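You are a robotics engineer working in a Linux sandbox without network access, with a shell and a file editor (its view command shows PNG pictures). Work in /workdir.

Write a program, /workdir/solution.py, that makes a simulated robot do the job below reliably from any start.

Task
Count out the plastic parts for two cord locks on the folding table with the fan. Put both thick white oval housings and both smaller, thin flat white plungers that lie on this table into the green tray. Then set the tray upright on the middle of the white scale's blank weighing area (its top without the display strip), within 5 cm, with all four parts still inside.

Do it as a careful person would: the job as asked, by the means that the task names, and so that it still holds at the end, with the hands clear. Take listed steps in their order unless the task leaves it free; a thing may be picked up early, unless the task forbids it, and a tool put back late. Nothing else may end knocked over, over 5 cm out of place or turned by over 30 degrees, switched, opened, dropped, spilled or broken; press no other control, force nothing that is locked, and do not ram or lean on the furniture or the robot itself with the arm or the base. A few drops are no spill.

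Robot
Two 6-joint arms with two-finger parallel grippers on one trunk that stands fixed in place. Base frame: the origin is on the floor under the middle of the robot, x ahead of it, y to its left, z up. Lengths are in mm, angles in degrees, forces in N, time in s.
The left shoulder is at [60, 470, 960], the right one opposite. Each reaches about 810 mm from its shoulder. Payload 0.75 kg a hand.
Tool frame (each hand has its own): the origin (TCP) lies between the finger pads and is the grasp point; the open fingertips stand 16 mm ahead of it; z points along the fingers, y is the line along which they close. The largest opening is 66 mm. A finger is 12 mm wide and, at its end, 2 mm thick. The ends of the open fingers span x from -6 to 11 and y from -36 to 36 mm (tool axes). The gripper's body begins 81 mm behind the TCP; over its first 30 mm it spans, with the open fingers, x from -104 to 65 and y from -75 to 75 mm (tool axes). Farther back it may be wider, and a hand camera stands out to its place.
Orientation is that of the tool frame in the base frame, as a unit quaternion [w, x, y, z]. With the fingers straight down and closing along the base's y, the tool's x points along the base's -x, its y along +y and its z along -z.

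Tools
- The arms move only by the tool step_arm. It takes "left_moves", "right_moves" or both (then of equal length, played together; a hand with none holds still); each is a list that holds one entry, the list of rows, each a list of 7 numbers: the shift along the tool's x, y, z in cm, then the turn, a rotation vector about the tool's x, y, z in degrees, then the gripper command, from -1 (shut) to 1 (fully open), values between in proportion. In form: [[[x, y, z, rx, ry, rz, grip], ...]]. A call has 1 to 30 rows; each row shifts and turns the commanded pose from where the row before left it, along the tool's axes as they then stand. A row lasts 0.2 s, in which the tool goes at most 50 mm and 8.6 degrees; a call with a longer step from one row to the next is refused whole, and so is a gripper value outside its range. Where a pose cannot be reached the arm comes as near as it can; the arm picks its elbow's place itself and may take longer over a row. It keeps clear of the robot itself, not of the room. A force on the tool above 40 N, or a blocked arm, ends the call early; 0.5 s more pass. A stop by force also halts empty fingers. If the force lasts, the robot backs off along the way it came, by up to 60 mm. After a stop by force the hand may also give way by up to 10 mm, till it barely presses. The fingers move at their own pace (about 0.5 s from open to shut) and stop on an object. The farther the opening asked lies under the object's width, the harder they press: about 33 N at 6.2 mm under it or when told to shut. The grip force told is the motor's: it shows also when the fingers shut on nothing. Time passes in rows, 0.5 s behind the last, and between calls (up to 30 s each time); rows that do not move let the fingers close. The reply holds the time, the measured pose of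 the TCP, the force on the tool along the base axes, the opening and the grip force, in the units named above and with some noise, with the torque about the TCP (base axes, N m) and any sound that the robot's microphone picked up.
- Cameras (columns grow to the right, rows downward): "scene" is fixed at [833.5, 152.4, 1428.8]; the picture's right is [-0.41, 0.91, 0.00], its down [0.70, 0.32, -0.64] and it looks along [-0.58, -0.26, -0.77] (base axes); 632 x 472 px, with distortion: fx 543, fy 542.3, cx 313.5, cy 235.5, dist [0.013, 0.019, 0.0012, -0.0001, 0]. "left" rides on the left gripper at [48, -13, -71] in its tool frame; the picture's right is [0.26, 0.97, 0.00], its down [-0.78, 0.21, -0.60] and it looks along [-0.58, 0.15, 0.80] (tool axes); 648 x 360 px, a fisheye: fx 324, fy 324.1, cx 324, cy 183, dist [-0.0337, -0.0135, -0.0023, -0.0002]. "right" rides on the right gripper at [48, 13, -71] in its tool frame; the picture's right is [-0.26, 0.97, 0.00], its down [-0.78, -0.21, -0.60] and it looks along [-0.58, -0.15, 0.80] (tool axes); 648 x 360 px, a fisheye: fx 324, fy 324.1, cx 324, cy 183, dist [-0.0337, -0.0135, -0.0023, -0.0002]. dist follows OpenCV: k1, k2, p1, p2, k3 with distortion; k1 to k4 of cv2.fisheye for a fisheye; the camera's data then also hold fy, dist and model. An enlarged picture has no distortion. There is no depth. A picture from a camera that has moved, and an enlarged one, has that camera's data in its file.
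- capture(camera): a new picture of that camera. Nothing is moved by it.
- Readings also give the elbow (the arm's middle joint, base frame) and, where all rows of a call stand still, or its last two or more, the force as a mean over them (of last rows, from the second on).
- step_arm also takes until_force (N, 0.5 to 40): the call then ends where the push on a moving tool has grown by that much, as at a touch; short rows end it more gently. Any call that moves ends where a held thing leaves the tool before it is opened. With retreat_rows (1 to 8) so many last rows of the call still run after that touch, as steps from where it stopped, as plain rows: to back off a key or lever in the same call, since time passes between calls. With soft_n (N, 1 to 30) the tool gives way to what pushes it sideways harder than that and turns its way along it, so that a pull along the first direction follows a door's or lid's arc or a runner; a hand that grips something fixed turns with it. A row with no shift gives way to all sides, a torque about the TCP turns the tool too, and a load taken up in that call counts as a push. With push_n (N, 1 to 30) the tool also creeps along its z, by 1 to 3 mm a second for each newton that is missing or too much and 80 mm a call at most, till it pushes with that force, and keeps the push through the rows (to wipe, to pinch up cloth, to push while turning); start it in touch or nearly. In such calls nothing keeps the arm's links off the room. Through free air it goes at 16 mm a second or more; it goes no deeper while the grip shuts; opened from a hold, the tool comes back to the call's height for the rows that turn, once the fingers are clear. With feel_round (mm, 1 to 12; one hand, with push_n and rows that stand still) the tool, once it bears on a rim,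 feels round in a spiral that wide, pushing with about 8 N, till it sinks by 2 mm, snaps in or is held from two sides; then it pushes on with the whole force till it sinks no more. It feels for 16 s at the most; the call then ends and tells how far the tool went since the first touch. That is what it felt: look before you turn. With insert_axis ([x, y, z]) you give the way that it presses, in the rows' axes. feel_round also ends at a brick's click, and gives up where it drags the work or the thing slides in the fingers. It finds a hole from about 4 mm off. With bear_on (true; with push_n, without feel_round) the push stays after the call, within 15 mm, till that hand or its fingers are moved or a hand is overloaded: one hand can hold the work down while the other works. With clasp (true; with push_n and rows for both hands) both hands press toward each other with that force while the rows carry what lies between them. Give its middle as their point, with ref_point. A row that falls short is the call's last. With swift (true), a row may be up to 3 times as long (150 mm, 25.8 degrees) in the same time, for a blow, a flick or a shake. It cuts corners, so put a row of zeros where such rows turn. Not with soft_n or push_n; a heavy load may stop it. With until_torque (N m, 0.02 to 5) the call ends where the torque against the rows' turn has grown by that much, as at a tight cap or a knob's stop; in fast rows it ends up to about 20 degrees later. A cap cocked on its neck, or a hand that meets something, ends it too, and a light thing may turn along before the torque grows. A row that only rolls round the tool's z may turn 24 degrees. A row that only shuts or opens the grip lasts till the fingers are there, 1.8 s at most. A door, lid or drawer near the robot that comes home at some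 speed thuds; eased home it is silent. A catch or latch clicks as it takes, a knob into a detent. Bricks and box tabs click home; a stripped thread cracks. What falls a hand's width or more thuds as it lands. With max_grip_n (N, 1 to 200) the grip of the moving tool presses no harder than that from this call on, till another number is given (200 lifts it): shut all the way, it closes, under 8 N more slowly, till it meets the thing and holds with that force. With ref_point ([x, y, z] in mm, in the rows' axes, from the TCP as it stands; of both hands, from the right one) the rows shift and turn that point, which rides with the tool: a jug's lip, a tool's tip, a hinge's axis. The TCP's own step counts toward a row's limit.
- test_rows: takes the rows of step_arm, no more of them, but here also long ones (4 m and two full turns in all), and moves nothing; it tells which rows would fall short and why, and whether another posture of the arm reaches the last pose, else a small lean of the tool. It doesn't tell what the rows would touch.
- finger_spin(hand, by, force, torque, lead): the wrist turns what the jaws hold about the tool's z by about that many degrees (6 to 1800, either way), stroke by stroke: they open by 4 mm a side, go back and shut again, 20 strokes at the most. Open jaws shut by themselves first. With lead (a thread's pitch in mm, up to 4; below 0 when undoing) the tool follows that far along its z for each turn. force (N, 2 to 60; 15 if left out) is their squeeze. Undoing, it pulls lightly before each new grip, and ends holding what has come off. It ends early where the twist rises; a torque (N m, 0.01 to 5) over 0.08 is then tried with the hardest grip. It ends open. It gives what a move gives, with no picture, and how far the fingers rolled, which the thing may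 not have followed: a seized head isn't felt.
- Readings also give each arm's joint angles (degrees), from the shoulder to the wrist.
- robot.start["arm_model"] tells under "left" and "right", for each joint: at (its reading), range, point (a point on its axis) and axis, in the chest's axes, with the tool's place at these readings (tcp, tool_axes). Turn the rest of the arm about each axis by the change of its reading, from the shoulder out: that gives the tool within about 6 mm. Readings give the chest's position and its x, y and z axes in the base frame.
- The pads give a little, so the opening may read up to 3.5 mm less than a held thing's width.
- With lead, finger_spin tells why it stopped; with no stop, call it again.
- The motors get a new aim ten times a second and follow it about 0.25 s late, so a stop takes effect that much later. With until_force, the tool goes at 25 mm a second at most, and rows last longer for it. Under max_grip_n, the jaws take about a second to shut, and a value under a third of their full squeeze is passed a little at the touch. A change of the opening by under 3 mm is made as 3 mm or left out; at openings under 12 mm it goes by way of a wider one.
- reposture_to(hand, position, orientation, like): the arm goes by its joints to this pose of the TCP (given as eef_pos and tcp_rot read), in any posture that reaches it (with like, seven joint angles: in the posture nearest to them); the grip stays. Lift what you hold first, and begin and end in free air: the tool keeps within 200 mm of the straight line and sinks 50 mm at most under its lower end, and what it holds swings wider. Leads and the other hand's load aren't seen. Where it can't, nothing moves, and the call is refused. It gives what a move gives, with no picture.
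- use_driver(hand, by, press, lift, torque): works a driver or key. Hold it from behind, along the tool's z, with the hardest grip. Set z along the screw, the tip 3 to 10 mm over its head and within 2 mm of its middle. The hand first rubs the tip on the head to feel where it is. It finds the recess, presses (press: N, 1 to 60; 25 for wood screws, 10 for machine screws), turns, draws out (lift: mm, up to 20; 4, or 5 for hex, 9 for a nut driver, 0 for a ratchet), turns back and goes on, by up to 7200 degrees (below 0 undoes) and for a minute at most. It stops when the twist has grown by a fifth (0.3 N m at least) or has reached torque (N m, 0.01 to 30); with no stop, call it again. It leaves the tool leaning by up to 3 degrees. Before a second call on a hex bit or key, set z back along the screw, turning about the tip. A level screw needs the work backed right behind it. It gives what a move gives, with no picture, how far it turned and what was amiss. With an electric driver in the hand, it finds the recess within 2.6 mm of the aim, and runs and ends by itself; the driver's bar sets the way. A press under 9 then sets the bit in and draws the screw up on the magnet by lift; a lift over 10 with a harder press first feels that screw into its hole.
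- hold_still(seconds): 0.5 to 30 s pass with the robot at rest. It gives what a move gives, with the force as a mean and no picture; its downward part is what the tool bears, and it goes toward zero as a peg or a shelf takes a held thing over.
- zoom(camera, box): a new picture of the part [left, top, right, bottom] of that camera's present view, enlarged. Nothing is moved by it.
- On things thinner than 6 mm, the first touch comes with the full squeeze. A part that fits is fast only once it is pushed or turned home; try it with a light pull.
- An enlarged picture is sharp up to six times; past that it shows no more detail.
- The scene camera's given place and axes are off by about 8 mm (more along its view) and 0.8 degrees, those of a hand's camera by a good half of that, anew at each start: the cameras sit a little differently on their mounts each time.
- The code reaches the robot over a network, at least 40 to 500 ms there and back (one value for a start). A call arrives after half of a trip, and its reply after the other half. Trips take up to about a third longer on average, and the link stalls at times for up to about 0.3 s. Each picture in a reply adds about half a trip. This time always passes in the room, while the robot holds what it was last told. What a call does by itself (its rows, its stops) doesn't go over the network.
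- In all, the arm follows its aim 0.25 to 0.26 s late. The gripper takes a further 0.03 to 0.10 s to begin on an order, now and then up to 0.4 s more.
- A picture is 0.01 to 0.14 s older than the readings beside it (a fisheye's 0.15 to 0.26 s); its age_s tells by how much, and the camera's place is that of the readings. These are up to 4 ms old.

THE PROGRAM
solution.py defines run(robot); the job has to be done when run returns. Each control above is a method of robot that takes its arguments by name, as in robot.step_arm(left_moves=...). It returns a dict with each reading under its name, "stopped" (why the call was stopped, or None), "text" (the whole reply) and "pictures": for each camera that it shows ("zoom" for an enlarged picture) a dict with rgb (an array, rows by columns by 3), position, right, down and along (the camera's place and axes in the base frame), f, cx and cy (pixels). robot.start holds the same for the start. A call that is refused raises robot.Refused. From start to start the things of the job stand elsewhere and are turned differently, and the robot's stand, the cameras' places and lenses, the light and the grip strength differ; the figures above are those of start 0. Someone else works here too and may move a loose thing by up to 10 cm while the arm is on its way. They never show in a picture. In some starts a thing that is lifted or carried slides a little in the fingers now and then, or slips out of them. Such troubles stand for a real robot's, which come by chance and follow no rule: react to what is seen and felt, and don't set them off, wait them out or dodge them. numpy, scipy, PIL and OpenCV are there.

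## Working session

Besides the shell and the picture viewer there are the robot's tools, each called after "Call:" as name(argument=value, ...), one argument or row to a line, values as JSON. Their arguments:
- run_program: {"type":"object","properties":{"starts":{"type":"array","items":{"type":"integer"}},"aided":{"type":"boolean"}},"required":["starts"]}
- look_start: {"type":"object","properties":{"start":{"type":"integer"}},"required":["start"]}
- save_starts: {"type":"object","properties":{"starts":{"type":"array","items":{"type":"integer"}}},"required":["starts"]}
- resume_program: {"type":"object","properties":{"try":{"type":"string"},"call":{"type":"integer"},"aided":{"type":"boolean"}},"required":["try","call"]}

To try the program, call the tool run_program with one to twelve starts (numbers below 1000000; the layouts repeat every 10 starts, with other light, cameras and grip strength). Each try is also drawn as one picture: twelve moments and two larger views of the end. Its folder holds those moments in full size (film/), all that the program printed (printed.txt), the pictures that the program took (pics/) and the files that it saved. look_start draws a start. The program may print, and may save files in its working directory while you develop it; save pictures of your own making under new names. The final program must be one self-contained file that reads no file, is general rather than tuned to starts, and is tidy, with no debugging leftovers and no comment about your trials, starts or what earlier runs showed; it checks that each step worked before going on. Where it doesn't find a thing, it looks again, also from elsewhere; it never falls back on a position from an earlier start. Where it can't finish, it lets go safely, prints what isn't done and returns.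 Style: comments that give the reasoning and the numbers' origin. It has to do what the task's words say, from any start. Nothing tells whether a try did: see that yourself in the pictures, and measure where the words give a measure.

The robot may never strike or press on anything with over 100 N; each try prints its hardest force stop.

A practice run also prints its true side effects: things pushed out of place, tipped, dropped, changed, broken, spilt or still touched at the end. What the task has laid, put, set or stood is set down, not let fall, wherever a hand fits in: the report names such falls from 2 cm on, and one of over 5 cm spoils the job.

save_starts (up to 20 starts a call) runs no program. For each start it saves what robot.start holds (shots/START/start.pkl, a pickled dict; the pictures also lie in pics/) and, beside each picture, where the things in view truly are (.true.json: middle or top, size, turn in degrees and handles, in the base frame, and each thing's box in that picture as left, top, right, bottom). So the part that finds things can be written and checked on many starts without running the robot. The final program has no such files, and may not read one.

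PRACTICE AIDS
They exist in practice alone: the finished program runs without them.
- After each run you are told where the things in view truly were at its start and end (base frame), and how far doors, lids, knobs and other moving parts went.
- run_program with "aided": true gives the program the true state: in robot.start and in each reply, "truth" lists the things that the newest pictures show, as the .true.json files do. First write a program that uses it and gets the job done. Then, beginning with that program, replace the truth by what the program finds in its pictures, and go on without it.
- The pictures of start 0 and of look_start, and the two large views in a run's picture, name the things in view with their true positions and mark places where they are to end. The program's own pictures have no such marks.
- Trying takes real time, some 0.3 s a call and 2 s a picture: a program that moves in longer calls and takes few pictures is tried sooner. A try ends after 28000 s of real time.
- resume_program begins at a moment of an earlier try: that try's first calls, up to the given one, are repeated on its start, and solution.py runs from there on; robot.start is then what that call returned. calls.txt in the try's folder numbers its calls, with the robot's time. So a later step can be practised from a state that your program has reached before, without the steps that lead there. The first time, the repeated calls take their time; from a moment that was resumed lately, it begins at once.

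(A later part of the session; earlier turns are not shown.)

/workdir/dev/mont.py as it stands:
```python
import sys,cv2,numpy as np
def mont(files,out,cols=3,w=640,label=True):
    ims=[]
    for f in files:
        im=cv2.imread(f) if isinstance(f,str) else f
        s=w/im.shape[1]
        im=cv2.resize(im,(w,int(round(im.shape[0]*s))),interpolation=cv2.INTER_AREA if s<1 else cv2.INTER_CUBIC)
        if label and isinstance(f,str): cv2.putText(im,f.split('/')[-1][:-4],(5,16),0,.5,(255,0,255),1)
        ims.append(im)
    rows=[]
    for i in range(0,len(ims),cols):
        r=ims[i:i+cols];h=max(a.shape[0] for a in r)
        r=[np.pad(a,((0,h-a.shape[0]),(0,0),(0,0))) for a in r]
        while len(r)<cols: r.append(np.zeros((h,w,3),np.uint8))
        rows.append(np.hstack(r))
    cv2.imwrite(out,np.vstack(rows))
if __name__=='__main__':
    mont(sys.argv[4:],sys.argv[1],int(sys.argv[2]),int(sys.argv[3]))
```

```bash
cd /workdir/dev; cat p5_job.py
```

```text
# --------------------------------------------------------------------------------------- the job

ROUNDS = 20        # six do the job when nothing goes wrong
SURE = 0.25        # the outline score from which a thing counts as seen
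MOVED = 130.0      # how far off a thing is sought: the 100 mm that someone may move it, and a camera's error
REACH = 720.0      # along the table from under a shoulder: the stretched arm, the leaning hand, a camera's error
TOLERANCE = 30.0   # of the 50 mm that the task allows; the rest is left for the error of looking


def likeliest(*things):
    return max((thing for thing in things if thing and thing.score > SURE), key=lambda t: t.score, default=None)


class Watch:
    """Follows the tray or the scale with cameras that stand still, for a hand whose own view is blocked.

    Only changes are taken from them, so their errors of place cancel.
    """

    def __init__(self, cameras, thing):
        views = {camera: camera.look() for camera in cameras}
        sightings = {camera: find_outline(view, thing, MOVED) for camera, view in views.items()}
        # Two cameras place a thing up to 50 mm apart. Farther off, a faint sighting is of something else.
        self.sightings = [(camera, views[camera], seen) for camera, seen in sightings.items()
                          if seen.score > SURE and norm(seen.xy - thing.xy) < 55]
        if not self.sightings and max(seen.score for seen in sightings.values()) > 2 * SURE:
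            raise Setback(f"the {thing.shape.name} has been moved")

    def follow(self, thing):
        """The thing as it has been moved since the last call, or None if no move shows."""
        for camera, old_view, before in sorted(self.sightings, key=lambda sighting: -sighting[2].score):
            view = camera.look()
            # A half hidden outline can be placed 50 mm wrong, so the pictures themselves have to show a move.
            # Shadows in the table's glare change less than this strip of 10 mm.
            if traded_area(old_view, view, before) < 10 * thing.shape.length:
                continue
            after = find_outline(view, before, MOVED)
            if after.score > max(SURE, 0.5 * before.score):
                def moved(old):
                    return replace(old, xy=old.xy + after.xy - before.xy, yaw=old.yaw + after.yaw - before.yaw)

                self.sightings = [(each, each.look(), moved(seen)) for each, _, seen in self.sightings]
                return moved(thing)
        return None


class Job:
    def __init__(self, robot):
        self.arms = [Arm(robot, "left"), Arm(robot, "right")]
        self.scene = SceneCamera(robot)
        self.room = Room()
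        self.lost = True          # whether the whole table has to be looked over
        self.delivered = 0        # parts that the fingers still held when deep inside the tray
        self.all_in_at = None     # the count in the tray at which the table was found bare
        self.handovers = 0        # how often the tray was set down on the way
        self.tray_last = False    # whether it was set down after the last part went in, as the task's order asks
        self.visits = []          # which arm went where for a part
        self.false_leads = []     # where it then saw none

    # ---- getting about

    def other(self, arm):
        return self.arms[arm is self.arms[0]]

    def clear_height(self, arm):
        """For the fingertips. A held part passes low over the tray's rim, so if it slips it falls under 5 cm."""
        rim = self.room.tray.top if self.room.tray else TABLE_Z + TRAY.height
        return rim + (10 if arm.holding else 15)

    def travel(self, arm, goal):
        if norm(goal.p - arm.pose.p) > 8 or goal.angle_to(arm.pose) > 4:
            arm.rise_to(self.clear_height(arm))
            go = arm.steer if arm.holding else arm.move
            go(*self.room.route(arm, goal))

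    def rest(self, arm, watched):
        self.travel(arm, rest_pose(arm, watched))

    def watch(self, thing, working_arm):
        self.rest(self.other(working_arm), thing.xy)
        return Watch([self.other(working_arm), self.scene], thing)

    def best_look(self, point, distance, purpose=None):
        return cheapest((look for arm in self.arms for look in self.room.looks(arm, point, distance)), purpose)

    def take_up(self, look, point):
        """Only one hand is over the table at a time."""
        self.rest(self.other(look.arm), point[:2])
        self.travel(look.arm, look.pose)
        return look.arm

    def let_go(self):
        """Set down what a hand still holds, and take the open fingers up and clear."""
        for arm in self.arms:
            if arm.holding:
                arm.lower_to_touch(np.append(arm.tip[:2], TABLE_Z))
                arm.grip(arm.width + 20)
            arm.rise_to(self.clear_height(arm) + 8, pace=12)
            if arm.opening < OPEN:
                arm.grip(OPEN)
                arm.height_error /= 2   # about half of what was felt belongs to that posture alone

    # ---- looking

    def survey(self):
        """Find the tray, the scale and what stands in the way, from high above all of them."""
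        room = self.room
        views = [arm.look() for arm in self.arms]
        for arm, y in itertools.product(self.arms, (380, 60)):
            self.rest(arm, [480, np.copysign(y, arm.shoulder[1])])
            views.append(arm.look())
        views.append(self.scene.look())

        def find(view, shape, *more):
            return find_outline(view, Thing(shape, FIELD_MIDDLE), FIELD_HALF, *more)

        tray = likeliest(*(find(view, TRAY) for view in views))
        scale = likeliest(*(face_scale(view, find(view, SCALE)) for view in views))
        if not (tray and scale):
            raise Setback("the tray or the scale is not to be seen")
        room.scale = scale
        room.tray = replace(tray, base=room.support(tray.xy))
        room.fan = likeliest(room.fan, *(find(view, FAN, 0, scale) for view in views))
        room.inland = find_table(views, room.places)
        open_table = np.all([room.inland > 0] + [t.beside(room.places) > 45 for t in (tray, scale, room.fan) if t], 0)
        room.posts = find_posts(views[:-1], room.places, open_table)
        self.lost = False

    def inspect(self, thing, distance):
        """Look down on the tray or the scale; a second time if it turns out to stand elsewhere."""
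        for _ in range(2):
            arm = self.take_up(self.best_look(thing.foot, distance, f"look at the {thing.shape.name}"), thing.foot)
            view = arm.look()
            expected, thing = thing, self.find_again(view, thing)
            # Within 20 mm of the aim, the fingers hide none of the tray's floor.
            if norm(thing.xy - expected.xy) < 20:
                break
        return arm, view, thing

    def find_again(self, view, thing):
        seen = likeliest(find_outline(view, thing, MOVED))
        if not seen:
            self.lost = True
            raise Setback(f"the {thing.shape.name} is not where it was")
        return seen

    def look_into_tray(self):
        room = self.room
        # From 260 mm the picture holds the whole tray, from 340 mm the scale under it too.
        arm, view, tray = self.inspect(room.tray, 340 if room.tray.base > TABLE_Z else 260)
        if max(tray.base, room.support(tray.xy)) > TABLE_Z:
            room.scale = self.find_again(view, room.scale)
            tray = find_outline(view, replace(tray, base=room.support(tray.xy)), 20, 15)
        fitted, motion = arm.fit(view, tray)
        room.tray = tray = fitted or tray
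        if tray.base > TABLE_Z:
            room.scale = self.find_again(view.moved_by(motion), room.scale)
        close = arm.zoom(view.moved_by(motion).box_round(tray.foot, 85)).moved_by(motion)
        room.contents = [part for part in find_parts(close, tray.xy, 72, tray.base + TRAY_FLOOR)
                         if tray.beside(part.xy) < -TRAY_WALL]

    def viewpoints(self):
        """The cameras as they stand; then the hands all round the tray, and all over the table."""
        yield from (self.scene, *self.arms)
        places = [self.room.tray.xy + 110 * toward(angle) for angle in (0, 120, 240)]
        for place in places + list(itertools.product((300, 490), (-380, -180, 120, 350))):
            point = np.append(place, TABLE_Z)
            look = self.best_look(point, 330)
            if look:
                yield self.take_up(look, point)

    def search(self):
        """A part that still lies on the table, or None."""
        for camera in self.viewpoints():
            view = camera.look()
            places = [place for place in find_specks(view)
                      if min(norm(place - arm.shoulder[:2]) for arm in self.arms) < REACH
                      and sum(norm(place - lead) < 20 for lead in self.false_leads) < 2]
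            for place in places[:4]:
                box = view.box_round(np.append(place, TABLE_Z), 40)
                for part in find_parts(camera.zoom(box), place, 15) if box else []:
                    return part
        self.all_in_at = len(self.room.contents)
        self.false_leads = []
        return None

    # ---- the parts

    def fetch(self, part):
        room = self.room

        def effort(arm):
            """The part's place is still rough, so a margin that seems broken does not rule an arm out yet."""
            grasp = min(room.part_grasps(arm, part), key=lambda c: c.cost)
            return 2 * grasp.cost + min(FORBIDDEN, *(c.cost for c in room.part_places(grasp)))

        # An arm that has been here before has failed, so the other gets its turn if it is not much worse.
        # After three failures within a hand's width of the tray, the tray is set aside to make room.
        failed = [arm for arm, xy in self.visits if norm(xy - part.xy) < 12]
        if len(failed) >= 3 and room.tray.beside(part.xy) < 60:
            self.visits, room.nearby = [], [part]
            self.carry_tray(aside=True)
            return
        arm = min(self.arms, key=lambda arm: effort(arm) + 25 * failed.count(arm))
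        self.visits.append((arm, part.xy))
        watch = self.watch(room.tray, arm)
        grasp = self.choose_grasp(arm, part, watch)
        room.tried.append(grasp.pose)
        self.pick(grasp)
        self.tray_last = False
        self.lay_in_tray(grasp, watch)

    def choose_grasp(self, arm, part, watch):
        """Look at the part and its neighbours from 100 mm above, and choose the grasp by that one view."""
        room = self.room
        self.false_leads.append(part.xy)   # until the part is seen there
        self.travel(arm, cheapest(room.looks(arm, part.foot, 210), "look at the part").pose)
        view = arm.look()
        room.move_tray(watch.follow(room.tray) or room.tray)
        if room.tray.beside(part.xy) < 60:
            fitted, motion = arm.fit(view, find_outline(view, room.tray, 30, 7.5))
            room.move_tray(fitted or room.tray)
            view = view.moved_by(motion)
        if room.scale.beside(part.xy) < 60:
            room.scale = likeliest(find_outline(view, room.scale, 25, 7.5)) or room.scale
        room.nearby = [p for p in find_parts(view, part.xy, 60) if room.tray.beside(p.xy) > -TRAY_FLANGE]
        if not room.nearby:
            room.tried.append(arm.pose)
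            raise Setback("no part lies where one was seen")
        self.false_leads.pop()
        # A leaning finger needs the part 9 mm out from the rim. If it lies nearer, the light tray gives way.
        away = (room.tray.xy - part.xy) / norm(room.tray.xy - part.xy)
        lacking = 9 - max(room.tray.beside(p.xy) for p in room.nearby)
        room.move_tray(replace(room.tray, xy=room.tray.xy + max(lacking, 0) * away))
        skews = (0, -10, 10, -22, 22, -36, 36)
        return cheapest((c for p in room.nearby for c in room.part_grasps(arm, p, skews)), "grasp the part")

    def pick(self, grasp):
        arm, part, R = grasp.arm, grasp.thing, grasp.pose.R
        # Leaning, a finger stands on one corner, and the patch that meets a flat part lies toward that corner.
        pinch = TIP - 6 * R[2, 0] * X

        def look_again(doubt):
            seen = [p for p in find_parts(arm.look(), part.xy, doubt + 8, least=0.55)
                    if norm(p.xy - part.xy) < doubt and abs(wrap(p.yaw - part.yaw, 180)) < 20]
            if not seen:
                raise Setback("the part no longer lies as it did")
            return replace(part, xy=min(seen, key=lambda p: norm(p.xy - part.xy) + 8 * (p.shape is not part.shape)).xy)

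        arm.opening = grasp.span + FINGER_PLAY
        self.travel(arm, grasp.pose.shifted(-60 * R[:, 2]))
        # An error of the camera's angle counts only with the part's distance from the fingertips, so each
        # look from nearer cuts it down. At 14 mm the fingertips still pass over a housing.
        for doubt, next_stop in ((26, -34 * R[:, 2]), (14, 14 * Z)):
            part = look_again(doubt)
            arm.move(Pose.putting(pinch, part.foot + next_stop, R), pace=12)
        part = look_again(14)
        for tries_left in (2, 1, 0):
            aim = Pose.putting(pinch, part.foot, R)
            arm.move(aim.shifted(11 * Z), pace=8, settle=0)
            arm.lower_to_touch(aim.of(TIP))
            # The camera looks slantwise, so only the felt height fixes the part's place. The pads have to
            # meet it within 3.5 mm of its middle, as its straight flanks are 10 mm long or less.
            arm.feel_table()
            part = look_again(16)
            if abs((part.foot - arm.pose.of(pinch))[:2] @ R[:2, 0]) < 3.5 or not tries_left:
                break
            arm.rise_to(TABLE_Z + 12, pace=8)
        arm.grip(0, GENTLE_GRIP)
        # The pads give up to 3.5 mm, and the plunger's pin adds 2 mm to its width.
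        if not part.shape.width - 4 < arm.width < grasp.span + 3:
            raise Setback(f"the fingers closed to {arm.width:.0f} mm, which is not the {part.shape.name}")

    def lay_in_tray(self, grasp, watch):
        """Or, if this arm cannot reach into the tray, on the table for the other arm."""
        room, arm = self.room, grasp.arm
        room.nearby.remove(grasp.thing)
        # A part that hangs low may itself have pushed the tray, so further tries go higher.
        for height in self.clear_height(arm) + np.array([0, 4, 8, 8, 8]):
            inside = cheapest(room.part_places(grasp))
            place = (inside or cheapest((replace(way, cost=way.cost + rank)
                                         for rank, stop in enumerate(room.stops(grasp.thing))
                                         for way in room.ways_down(grasp, stop.foot)), "pass the part on")).pose
            above = (height - place.of(TIP)[2]) * Z
            arm.rise_to(height, pace=16)
            self.travel(arm, place.shifted(above))
            aim, spot = place.of(TIP)[:2], room.tray.own(place.of(TIP))
            room.move_tray(watch.follow(room.tray) or room.tray)
            # The way down has margins for a shift of about 20 mm; a larger one calls for a new choice.
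            if norm(room.tray.at(spot) - aim) > 20:
                continue
            if inside:
                # As much of the rim as shows beside the shut fingers mends the error of looks from farther off.
                room.move_tray(arm.fit(arm.look(), room.tray)[0] or room.tray)
                place = place.shifted(np.append(room.tray.at(spot) - aim, 0))
                arm.move(place.shifted(above), pace=10, settle=0)
            # A part that hangs askew reaches up to 12 mm below the fingertips.
            if arm.ease_to(place.shifted(12 * Z), Z):
                break
            room.tried.append(place)
        else:
            raise Setback("the way down into the tray is not clear")
        self.delivered += bool(inside)
        arm.lower_to_touch(place.of(TIP))
        arm.grip(arm.width + 10)

    # ---- the tray

    def choose_tray_move(self, aside):
        """Onto the scale if one arm can well do that; else to a place on the table from which the other can."""
        room = self.room

        def best_move(goal):
            return cheapest(c for arm in self.arms for c in room.tray_grasps(arm, goal))

        direct = None if aside else best_move(replace(room.tray, xy=room.scale.at(BLANK_MIDDLE), base=room.scale.top))
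        # A second grasp is worth it to avoid about two margins that are only just kept.
        if not direct or direct.cost > 20 * (1 + self.handovers):
            relay = next(filter(None, map(best_move, room.stops(room.tray))), None)
            if relay and not (direct and direct.cost < relay.cost + 10):
                self.handovers += 1
                return relay
        if not direct:
            raise Setback("there is no safe way to carry the tray")
        return direct

    def grasp_tray(self, arm, hold):
        """Two looks in the grasp's own attitude: at the whole tray, then at the wall from 15 mm above it."""
        room = self.room

        def before_wall(back):
            pose = wall_pose(room.tray, *hold)
            return pose.shifted(-back * pose.R[:, 2])

        def look_from(pose, doubt, turning):
            self.travel(arm, pose)
            view = arm.look()
            seen, _ = arm.fit(view, find_outline(view, room.tray, doubt, turning))
            # The hold was chosen for the old place, and its margins don't cover a much different one.
            if not seen or norm(seen.xy - room.tray.xy) > 45:
                raise Setback("the tray no longer stands as it did")
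            room.move_tray(seen)

        look_from(wall_look(arm, before_wall(0)), 36, 15)
        look_from(before_wall(WALL_DEPTH + 15), 12, 0)
        arm.opening = WALL_OPENING
        arm.move(before_wall(WALL_DEPTH + 10), pace=10, settle=2)
        if not arm.ease_to(before_wall(0), -arm.pose.R[:, 2]):
            raise Setback("the fingers do not get past the tray's rim")
        arm.grip(0)
        if not arm.holding or arm.width > 6:
            raise Setback(f"the fingers closed to {arm.width:.0f} mm on the tray's 2 mm wall")

    def carry_tray(self, aside=False):
        room = self.room
        arm, view, scale = self.inspect(room.scale, 340)
        room.scale = arm.fit(view, scale)[0] or scale
        choice = self.choose_tray_move(aside)
        arm, goal, hold = choice.arm, choice.thing, choice.hold
        watch = self.watch(room.scale, arm)
        room.tried.append(choice.pose)
        if goal.base > TABLE_Z:
            # The arm's error goes with its attitude, so the scale is placed in the one that will carry the tray.
            look = Pose.putting(arm.sight(260), room.scale.foot, choice.pose.R)
            if room.cost(arm, look, OPEN) < FORBIDDEN:
                self.travel(arm, look)
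                room.scale = watch.follow(room.scale) or room.scale
                room.scale = arm.fit(arm.look(), room.scale)[0] or room.scale
        self.grasp_tray(arm, hold)
        off_aim = arm.pose.p - wall_pose(room.tray, *hold).p

        def holding(tray):
            return wall_pose(tray, *hold).shifted(off_aim)

        # 23 mm above the scale leave room for droop and sag, and are still under 5 cm above the table.
        lifted = replace(room.tray, base=room.scale.top + 23)
        arm.rise_to(holding(lifted).of(TIP)[2], pace=8)
        room.scale = watch.follow(room.scale) or room.scale
        for _ in range(4):
            xy = room.scale.at(BLANK_MIDDLE) if goal.base > TABLE_Z else goal.xy
            arm.steer(holding(replace(lifted, xy=xy)))
            moved = watch.follow(room.scale)
            if not moved:
                break
            room.scale = moved
        room.move_tray(replace(lifted, xy=xy, base=goal.base))
        arm.move(holding(room.tray).shifted(10 * Z), pace=6, settle=0)
        arm.lower_to_touch(holding(room.tray).of(TIP))
        # In two steps, so that the tray settles while the fingers still steady it.
        for opening in (14, 28):
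            arm.grip(opening)
        self.tray_last = True
        arm.move(arm.pose.shifted(-(WALL_DEPTH + 25) * arm.pose.R[:, 2]), pace=10, settle=0)

    # ---- the whole

    def missing(self):
        return Counter(WANTED) - Counter(part.shape for part in self.room.contents)

    def tray_in_place(self):
        return not self.lost and norm(self.room.tray.xy - self.room.scale.at(BLANK_MIDDLE)) < TOLERANCE

    def next_step(self):
        """Do the next thing that is missing. True once all is done and the hands are clear."""
        self.let_go()
        self.room.nearby = []
        if self.lost:
            self.survey()
        self.look_into_tray()
        # Sight and touch should both count four. If only one does, a bare table has to bear it out.
        counted = [not self.missing(), self.delivered >= sum(WANTED.values())]
        if not (all(counted) or any(counted) and self.all_in_at == len(self.room.contents)):
            part = self.search()
            if part:
                self.fetch(part)
            elif not any(counted):
                raise Setback("a part is nowhere to be seen")
        elif not (self.tray_last and self.tray_in_place()):
            self.carry_tray()
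        else:
            for arm in self.arms:
                self.rest(arm, self.room.tray.xy)
            return True
        return False


def run(robot):
    job = Job(robot)
    for _ in range(ROUNDS):
        try:
            if job.next_step():
                print("Done: the tray stands on the scale with the four parts in it.")
                return
        except (Setback, robot.Refused) as setback:
            print("Setback:", setback)
    try:
        job.let_go()
    except (Setback, robot.Refused) as setback:
        print("A hand could not get clear:", setback)
    for shape, number in job.missing().items():
        print(f"Not done: {number} {shape.name}(s) not seen in the tray.")
    if not job.tray_in_place():
        print("Not done: the tray is not on the middle of the scale's weighing area.")
```

```bash
cd /workdir/runs/021_start301; awk '$2>262 && $2<375' calls.txt | cut -c1-150 | paste - - - - ; python3 /workdir/dev/mont.py /tmp/m.png 3 600 pics/{246_scene,247_left,278_right,292_scene,293_left,294_scene,300_scene,301_left,310_scene,311_left,312_right,335_left}.png
```

```text
218 267.3 s step_arm	219 267.4 s capture	220 267.6 s capture	221 275.7 s step_arm
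222 275.8 s capture	223 276.0 s capture	224 276.2 s capture	225 280.8 s step_arm
226 280.9 s capture	227 282.6 s step_arm	228 282.8 s capture	229 284.4 s step_arm
230 284.6 s capture	231 285.9 s step_arm	232 286.7 s step_arm	233 287.5 s step_arm
234 288.3 s step_arm	235 289.1 s step_arm	236 290.0 s step_arm	237 290.8 s step_arm
238 291.6 s step_arm	239 292.4 s step_arm	240 293.3 s step_arm	241 294.1 s step_arm
242 294.2 s capture	243 295.8 s step_arm	244 296.6 s step_arm	245 297.4 s step_arm
246 298.3 s step_arm	247 299.1 s step_arm	248 299.9 s step_arm	249 300.7 s step_arm
250 301.6 s step_arm	251 302.4 s step_arm	252 303.2 s step_arm	253 304.1 s step_arm
254 304.2 s capture	255 307.1 s step_arm	256 308.7 s step_arm	257 310.0 s step_arm
258 311.3 s step_arm	259 312.5 s step_arm	260 313.7 s step_arm	261 315.1 s step_arm
262 316.4 s step_arm	263 317.6 s step_arm	264 318.8 s step_arm	265 320.0 s step_arm
266 321.4 s step_arm	267 321.6 s capture	268 322.1 s capture	269 322.3 s capture
270 323.7 s step_arm	271 324.5 s step_arm	272 325.9 s step_arm	273 326.9 s step_arm
274 327.9 s step_arm	275 328.0 s capture	276 328.8 s capture	277 329.0 s capture
278 330.1 s step_arm	279 330.9 s step_arm	280 332.4 s step_arm	281 333.6 s step_arm
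282 334.9 s step_arm	283 336.3 s step_arm	284 337.7 s step_arm	285 337.9 s capture
286 338.1 s capture	287 338.4 s capture	288 339.5 s step_arm	289 340.6 s step_arm
290 341.6 s step_arm	291 342.6 s step_arm	292 343.7 s step_arm	293 344.6 s step_arm
294 345.4 s step_arm	295 346.2 s step_arm	296 347.1 s step_arm	297 347.9 s step_arm
298 348.7 s step_arm	299 349.6 s step_arm	300 350.4 s step_arm	301 351.2 s step_arm
302 352.1 s step_arm	303 353.5 s step_arm	304 354.9 s step_arm	305 355.7 s step_arm
306 357.4 s step_arm	307 362.7 s step_arm	308 366.2 s step_arm	309 366.4 s capture
310 370.5 s step_arm			
```

View /tmp/m.png

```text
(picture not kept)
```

```bash
cd /workdir/dev; cat p3_arm.py
```

```text
# -------------------------------------------------------------------------------------- the arms

UPPER_ARM, FOREARM, HAND = 305.9, 300.0, 199.7   # link lengths, from the arm model
MAX_STRETCH = 570.0   # shoulder to wrist; from 585 of the 606 mm on, friction reads as the 40 N that stop a call
OPEN = 66.0
FULL_GRIP, GENTLE_GRIP = 200.0, 10.0             # N; a hard squeeze could shoot a rounded part away
TIP_Z, TIP_X = 16.0, (0.4, 10.5)                 # tool: the edge in which a finger ends
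TIP = np.array([5.5, 0.0, TIP_Z])                # tool: midway between those two edges
FINGERS_DOWN = np.diag([-1.0, 1.0, -1.0])
BENCH_X, BENCH_Z = 181.0, 833.0                  # front and top of the bench that the arms stand on

# By friction and weight, waist, shoulder and elbow stop short of their command by SAG + FRICTION
# when they last turned left or down, and by SAG - FRICTION otherwise (command less reading).
SAG, FRICTION = np.array([0.0, -0.27, -0.07]), np.array([0.12, 1.0, 0.4])


def attitude(heading, lean=0.0, roll=0.0):
    """Tool axes with the fingers down and the camera facing along `heading`.

    A lean points the fingers that way too and keeps both tips level; a roll tips them toward the tool's -y.
    """
    return turn(Z, heading) @ FINGERS_DOWN @ turn(X, roll) @ turn(Y, -lean)


def lean_of(R):
    return -np.degrees(np.arcsin(R[2, 0]))


@lru_cache
def hand_points(opening):
    """Tool: points on the hand's surface."""
    # A finger is a wedge that widens and thickens from its tip; `h` is the way back from there.
    points = [(x, side * (opening / 2 + y), TIP_Z - h)
              for h in (0, 4, 8, 14, 20, 27, 34, 42, 52, 65, 80) for side in (-1, 1)
              for x in np.linspace(TIP_X[0] - 1 - 0.33 * h, TIP_X[1] + 1 + 0.25 * h, 3)
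              for y in (0, min(2 + 0.42 * h, 28))]
    for low, high, counts in (((-25, -80, -112), (25, 80, -70), (2, 7, 2)),       # finger rail
                              ((35, -28, -90), (66, 28, -58), (2, 3, 2)),         # camera
                              ((-112, -28, -145), (-45, 28, -78), (3, 3, 2)),     # bracket opposite it
                              ((-32, -32, -235), (32, 32, -130), (3, 3, 4))):     # wrist
        points += itertools.product(*map(np.linspace, low, high, counts))
    return np.array(points)


@dataclass(eq=False)
class Pose:
    p: np.ndarray
    R: np.ndarray

    @classmethod
    def putting(cls, tool_point, place, R):
        return cls(np.asarray(place, float) - R @ tool_point, R)

    def of(self, tool_points):
        return self.p + tool_points @ self.R.T

    def shifted(self, shift):
        return Pose(self.p + shift, self.R)

    def angle_to(self, other):
        return np.degrees(Rotation.from_matrix(self.R.T @ other.R).magnitude())


def find_mount_error(view, pose, opening):
    """Tool: how far a hand's camera sits from its stated place, and the share of edges that agree.

    The fingers are in every picture and their shape is known, so the shift is sought that lays their
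    edges on the steps from dark to light.
    """
    points, normals = [], []
    for side in (-1, 1):
        near, far = (np.array([x, side * opening / 2, TIP_Z]) for x in TIP_X[::-1])
        outer = near + [0, side * 1.7, 0]
        inside = view.project(pose.of(near + [2, side * 3, -18]))
        for a, b in ((near, far), (far, far + [-6, side * 1.3, -24]), (outer, outer + [4.8, side * 10, -24])):
            line = pose.of(np.linspace(a, b, 10)[1:-1])
            first, last = view.project(line[[0, -1]])
            normal = (last - first)[::-1] * [1, -1] / norm(last - first)
            points += list(line)
            normals += [normal * np.sign(normal @ (first - inside))] * len(line)
    points, normals = np.array(points), np.array(normals)
    shift = np.zeros(3)
    for span, step, pixels in ((24, 2, 5), (4, 0.8, 2.5), (1.2, 0.3, 1.2)):
        steps = np.arange(-span, span + step / 2, step)
        shifts = shift + np.array(list(itertools.product(steps, repeat=3)))
        uv = view.project(points - (shifts @ pose.R.T)[:, None])
        value = cv2.GaussianBlur(view.value, (0, 0), pixels / 2)
        light, dark = (cv2.remap(value, (uv + way * pixels * normals).astype(np.float32), None,
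                                 cv2.INTER_LINEAR, borderMode=cv2.BORDER_REPLICATE) for way in (1, -1))
        rise = (light - dark) / value.max()
        best = np.argmax((np.sign(rise) * np.sqrt(np.abs(rise))).mean(1))
        shift = shifts[best]
    return shift, float(np.mean(rise[best] > 0.08))


def fit_outline(view, pose, opening, guess):
    """The tray or the scale as placed from the fingertips, and the motion that mends views from that pose.

    A hand is tilted some degrees and raised some millimetres from its reading, which in a slanting view
    stretches a thing by up to a sixth. Its size is known, so these errors are fitted along with its place.
    The thing is None unless a tenth of its outline shows where it should, beyond twice what shows elsewhere.
    """
    unseen = None, Pose(np.zeros(3), np.eye(3))
    hand, step = hand_points(round(opening)), 1.5
    covers = [hand[(side * hand[:, 1] > 0) & (hand[:, 2] > -40)] for side in (-1, 1)]
    if opening < 30:   # the part between the fingers
        covers.append(TIP + list(itertools.product((-15, 15), (-12, 12), (-10, 4))))
    xy = grid(guess.xy, guess.shape.length, step)
    beside = guess.outlines_from(view.position, xy).min(0)
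    free, own = (view.from_above(layer, xy, guess.top) > 0.5
                 for layer in (view.free_of(map(pose.of, covers)), view.colours_of(guess.shape)[0]))
    # The opening takes away what is no wider than a part.
    own = free * cv2.morphologyEx((own & (beside < 35) | ~free).astype(np.uint8), cv2.MORPH_OPEN, disc(7))
    if own[beside < -20].sum() <= 0.5 * free[beside < -20].sum():
        return unseen
    # Both things are convex, so an edge that lies inside the hull belongs to something in front.
    hull = cv2.fillConvexPoly(0 * own, cv2.convexHull(cv2.findNonZero(own)), 1)
    edge = (own > cv2.erode(hull, disc(2))) & ndimage.binary_dilation(free > own) & ndimage.binary_erosion(free)
    rays = np.insert(xy[edge], 2, guess.top, axis=1) - view.position

    def outcome(errors):
        """Six errors, each in units of its usual size."""
        x, y, yaw, tilt_x, tilt_y, height = errors * [25, 25, 8, 3.5, 3.5, 6]
        thing = replace(guess, xy=guess.xy + [x, y], yaw=guess.yaw + yaw)
        motion = Pose.putting(pose.of(TIP), pose.of(TIP) + height * Z, turn([tilt_x, tilt_y, 0], 1))
        eye, lines = motion.of(view.position), rays @ motion.R.T
        # Blur widens a thing by about a step. On a shaded outer wall its colour may end at any depth.
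        gaps = thing.outlines_from(eye, eye[:2] + lines[:, :2] * (thing.top - eye[2]) / lines[:, 2:]) - step
        return thing, motion, np.minimum(gaps[0], 0) + np.maximum(gaps.min(0), 0)

    # A point's pull fades beyond `near` mm. Some ten neighbours err together by 1.5 mm, so each counts as 5.
    errors = np.zeros(6)
    for near in (12, 3):
        errors = least_squares(lambda e: np.r_[near * np.arctan(outcome(e)[2] / near) / 5, e], errors).x
    thing, motion, gaps = outcome(errors)
    score = np.where(np.abs(gaps) < 3, step, -2 * step).sum() / (2 * (guess.shape.length + guess.shape.width))
    return (replace(thing, score=score), motion) if score > 0.1 else unseen


class Arm:
    def __init__(self, robot, side):
        self.robot, self.side = robot, side
        self.shoulder = np.add(robot.start["chest position"], robot.start["arm_model"][side]["point"][1])
        self.reading = robot.start
        self.opening = OPEN            # as commanded
        self.sense = np.zeros(3)       # the way waist, shoulder and elbow last turned, -1 to 1
        self.mount_error, self.mount_score = np.zeros(3), 0.0
        self.height_error = 0.0        # the fingertips' height reading less TABLE_Z when on the table
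        self.mount = (robot.start["pictures"][side]["position"] - self.pose.p) @ self.pose.R

    @property
    def pose(self):
        quaternion = np.roll(self.reading[self.side + "_tcp_rot"], -1)
        return Pose(np.array(self.reading[self.side + "_eef_pos"]) - self.height_error * Z,
                    Rotation.from_quat(quaternion).as_matrix())

    @property
    def tip(self):
        return self.pose.of(TIP)

    @property
    def width(self):
        return self.reading[self.side + "_gripper_width"]

    @property
    def holding(self):
        """Shut on nothing the fingers read 0, on the tray's wall 2 mm, on a part over 10 mm."""
        return self.opening == 0 and self.width > 0.9

    # ---- geometry

    def wrist(self, pose):
        return pose.p - HAND * pose.R[:, 2]

    def stretch(self, pose):
        return norm(self.wrist(pose) - self.shoulder)

    def posture(self, pose):
        """The angles of waist, shoulder and elbow, the elbow's place, and the axis that it bends about."""
        w = self.wrist(pose) - self.shoulder
        d = np.clip(norm(w), 50, UPPER_ARM + FOREARM - 1)
        raised = np.arctan2(w[2], norm(w[:2])) + np.arccos(
            (UPPER_ARM ** 2 + d * d - FOREARM ** 2) / (2 * UPPER_ARM * d))
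        bent = np.arccos((d * d - UPPER_ARM ** 2 - FOREARM ** 2) / (2 * UPPER_ARM * FOREARM))
        ahead = np.append(w[:2] / norm(w[:2]), 0)
        elbow = self.shoulder + UPPER_ARM * (np.cos(raised) * ahead + np.sin(raised) * Z)
        return np.array([bearing(w), -np.degrees(raised), np.degrees(bent)]), elbow, np.cross(Z, ahead)

    def wrist_bend(self, pose):
        """How far the hand points down from the forearm's line."""
        _, elbow, axis = self.posture(pose)
        forearm, fingers = self.wrist(pose) - elbow, pose.R[:, 2]
        return np.degrees(np.arctan2(np.cross(forearm, fingers) @ axis, forearm @ fingers))

    def tilt_and_twist(self, pose):
        """The tool's tilt from straight down (a rotation vector), and its heading less the arm's."""
        axis = np.cross(-Z, pose.R[:, 2])
        tilt = axis / (norm(axis) + 1e-9) * np.degrees(np.arcsin(min(norm(axis), 1)))
        heading = bearing(turn(tilt, -1) @ -pose.R[:, 0])
        return tilt, wrap(heading - bearing(pose.p - self.shoulder))

    def between(self, start, end, count):
        """Poses along a straight way, the last being `end`. The wrist never turns through its stop."""
        ends = [np.r_[pose.p, tilt, twist + bearing(pose.p - self.shoulder)]
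                for pose in (start, end) for tilt, twist in [self.tilt_and_twist(pose)]]
        return [Pose(v[:3], turn(v[3:6], 1) @ attitude(v[6])) for v in np.linspace(*ends, count + 1)[1:]]

    def command_for(self, pose):
        """The command under which the soft joints come to rest at the pose."""
        _, elbow, axis = self.posture(pose)
        waist_lead, shoulder_lead, elbow_lead = SAG + FRICTION * self.sense
        for pivot, rotation in ((elbow, turn(axis, elbow_lead)), (self.shoulder, turn(axis, shoulder_lead)),
                                (self.shoulder, turn(Z, waist_lead))):
            pose = Pose(pivot + rotation @ (pose.p - pivot), rotation @ pose.R)
        return pose

    # ---- moving

    def play(self, rows, **options):
        held = self.holding
        grip = 2 * self.opening / OPEN - 1
        for i in range(0, len(rows), 30):
            moves = [[float(v) for v in (*row, grip)] for row in rows[i:i + 30]]
            self.reading = self.robot.step_arm(**{self.side + "_moves": [moves]}, **options)
            reason = self.reading["stopped"]
            if reason:
                if "now the measured one" in reason:
                    self.sense = -SAG / FRICTION
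                # Fingers that lost their load take up to a second to shut and show it.
                self.reading = self.robot.hold_still(seconds=1.5)
                raise Setback(reason)
        if held and not self.holding:
            raise Setback("the fingers are shut on nothing")

    def move(self, *goals, pace=22.0, settle=1):
        """Go straight from the measured pose through the goals, `pace` mm a row.

        Starting from the measured pose makes each move mend the error of the one before. A joint that
        turns back adds up to 26 mm and 3 degrees to a row, which leaves 22 mm and 5 degrees of its limits.
        The last, still row lets the arm rest before a picture, which is up to 0.26 s old.
        """
        pose, rows = self.pose, []
        if self.stretch(goals[-1]) > max(MAX_STRETCH, self.stretch(pose)) + 10:
            raise Setback(f"the {self.side} arm would have to stretch too far")
        command, angles = self.command_for(pose), self.posture(pose)[0]
        for goal in goals:
            turning = 8 * pose.angle_to(self.between(pose, goal, 8)[0])
            count = int(max(norm(goal.p - pose.p) / pace, turning / 5)) + 1
            for pose in self.between(pose, goal, count):
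                last, last_angles, angles = command, angles, self.posture(pose)[0]
                self.sense = np.clip(self.sense + (angles - last_angles) / 0.3, -1, 1)
                command = self.command_for(pose)
                rows.append([*(last.R.T @ (command.p - last.p) / 10),
                             *Rotation.from_matrix(last.R.T @ command.R).as_rotvec(degrees=True)])
        self.play(rows + [np.zeros(6)] * settle)
        # Friction and sag alone leave the hand up to about 15 mm off.
        if norm(self.pose.p - pose.p) > 25:
            raise Setback(f"the {self.side} hand did not get where it was sent")

    def steer(self, *goals):
        """Go in legs of 35 mm or 15 degrees, so that a load which has little room under it keeps its height."""
        for goal in goals:
            legs = int(max(norm(goal.p - self.pose.p) / 35, goal.angle_to(self.pose) / 15)) + 1
            for pose in self.between(self.pose, goal, legs):
                self.move(pose, pace=12, settle=0)

    def rise_to(self, tip_z, pace=22.0):
        """Straight up until the fingertips read this height, which has to be so before going sideways."""
        for _ in range(7):
            if self.tip[2] > tip_z - 2.5:
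                return
            self.move(self.pose.shifted((tip_z - self.tip[2]) * Z), pace=pace, settle=0)
        raise Setback(f"the {self.side} hand does not rise")

    def grip(self, opening, force=FULL_GRIP):
        """Four rows and the 0.5 s after them cover the fingers' slowest way and their latest start."""
        self.opening = float(np.clip(opening, 0, OPEN))
        self.play([np.zeros(6)] * 4, max_grip_n=force)

    def ease_to(self, goal, back):
        """Come to the goal from the direction `back`. If something is in the way, back off and return False.

        A blocked step of 8 mm presses with about 6 N, too little to make the tray jump. A free one gains
        4 mm or more, except for the first, which friction may swallow.
        """
        ways = [(self.pose.p - goal.p) @ back]
        while ways[-1] > 3 and (len(ways) < 3 or ways[-2] - ways[-1] > 2):
            self.move(goal.shifted(max(ways[-1] - 8, 0) * back), pace=6, settle=0)
            ways.append((self.pose.p - goal.p) @ back)
        if ways[-1] > 7:
            self.move(self.pose.shifted(20 * back), pace=10, settle=0)
        return ways[-1] <= 7

    def lower_to_touch(self, expected):
        """Lower the fingertips toward the expected place in 2 mm steps until the hand no longer follows.

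        The force reading is mostly friction, but the height stops dead at a touch. Friction alone may
        hold the arm for a step, so two are asked for, and up to five the earlier it stops. They press with
        10 N at most, which is then eased.
        """
        heights, steps = [self.tip[2]], 5
        while len(heights) <= steps or np.ptp(heights[-1 - steps:]) > 0.7:
            if heights[-1] < TABLE_Z - 15:
                raise Setback("nothing was felt where the table should be")
            sideways = np.clip(0.5 * (expected - self.tip)[:2], -1, 1)
            self.move(self.pose.shifted(np.append(sideways, -2)), settle=0)
            heights.append(self.tip[2])
            steps = 2 + int(3 * ramp(heights[-1] - expected[2], 0, 9))
        self.play([[*(self.pose.R.T @ Z * (2 * steps - 1) / 10), 0, 0, 0]])

    def feel_table(self):
        """With the fingers standing on the table, mend the height readings by it."""
        error = min(self.pose.of(np.array([x, 0, TIP_Z]))[2] for x in TIP_X) - TABLE_Z
        # The readings err by some millimetres; more than that is the height of the scale or the tray.
        if error > 14:
            raise Setback("the fingers stand on something other than the table")
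        self.height_error += error

    # ---- looking

    def sight(self, distance):
        """Tool: a point on the camera's line of sight that passes just beyond the fingertips' middle."""
        eye = self.mount + self.mount_error
        line = TIP + 8 * Z - eye
        return eye + distance * line / norm(line)

    def view_of(self, picture):
        return View(picture, self.pose.R @ self.mount_error - self.height_error * Z)

    def look(self):
        picture = self.robot.capture(camera=self.side)["pictures"][self.side]
        if self.mount_score < 0.95 and self.width > 60:
            error, score = find_mount_error(View(picture, -self.height_error * Z), self.pose, self.width)
            if score > max(self.mount_score, 0.6):
                self.mount_error, self.mount_score = error, score
        return self.view_of(picture)

    def zoom(self, box):
        return self.view_of(self.robot.zoom(camera=self.side, box=box)["pictures"]["zoom"])

    def fit(self, view, guess):
        return fit_outline(view, self.pose, self.width, guess)


class SceneCamera:
    def __init__(self, robot):
        self.robot = robot

    def look(self):
        return View(self.robot.capture(camera="scene")["pictures"]["scene"])

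    def zoom(self, box):
        return View(self.robot.zoom(camera="scene", box=box)["pictures"]["zoom"])
```

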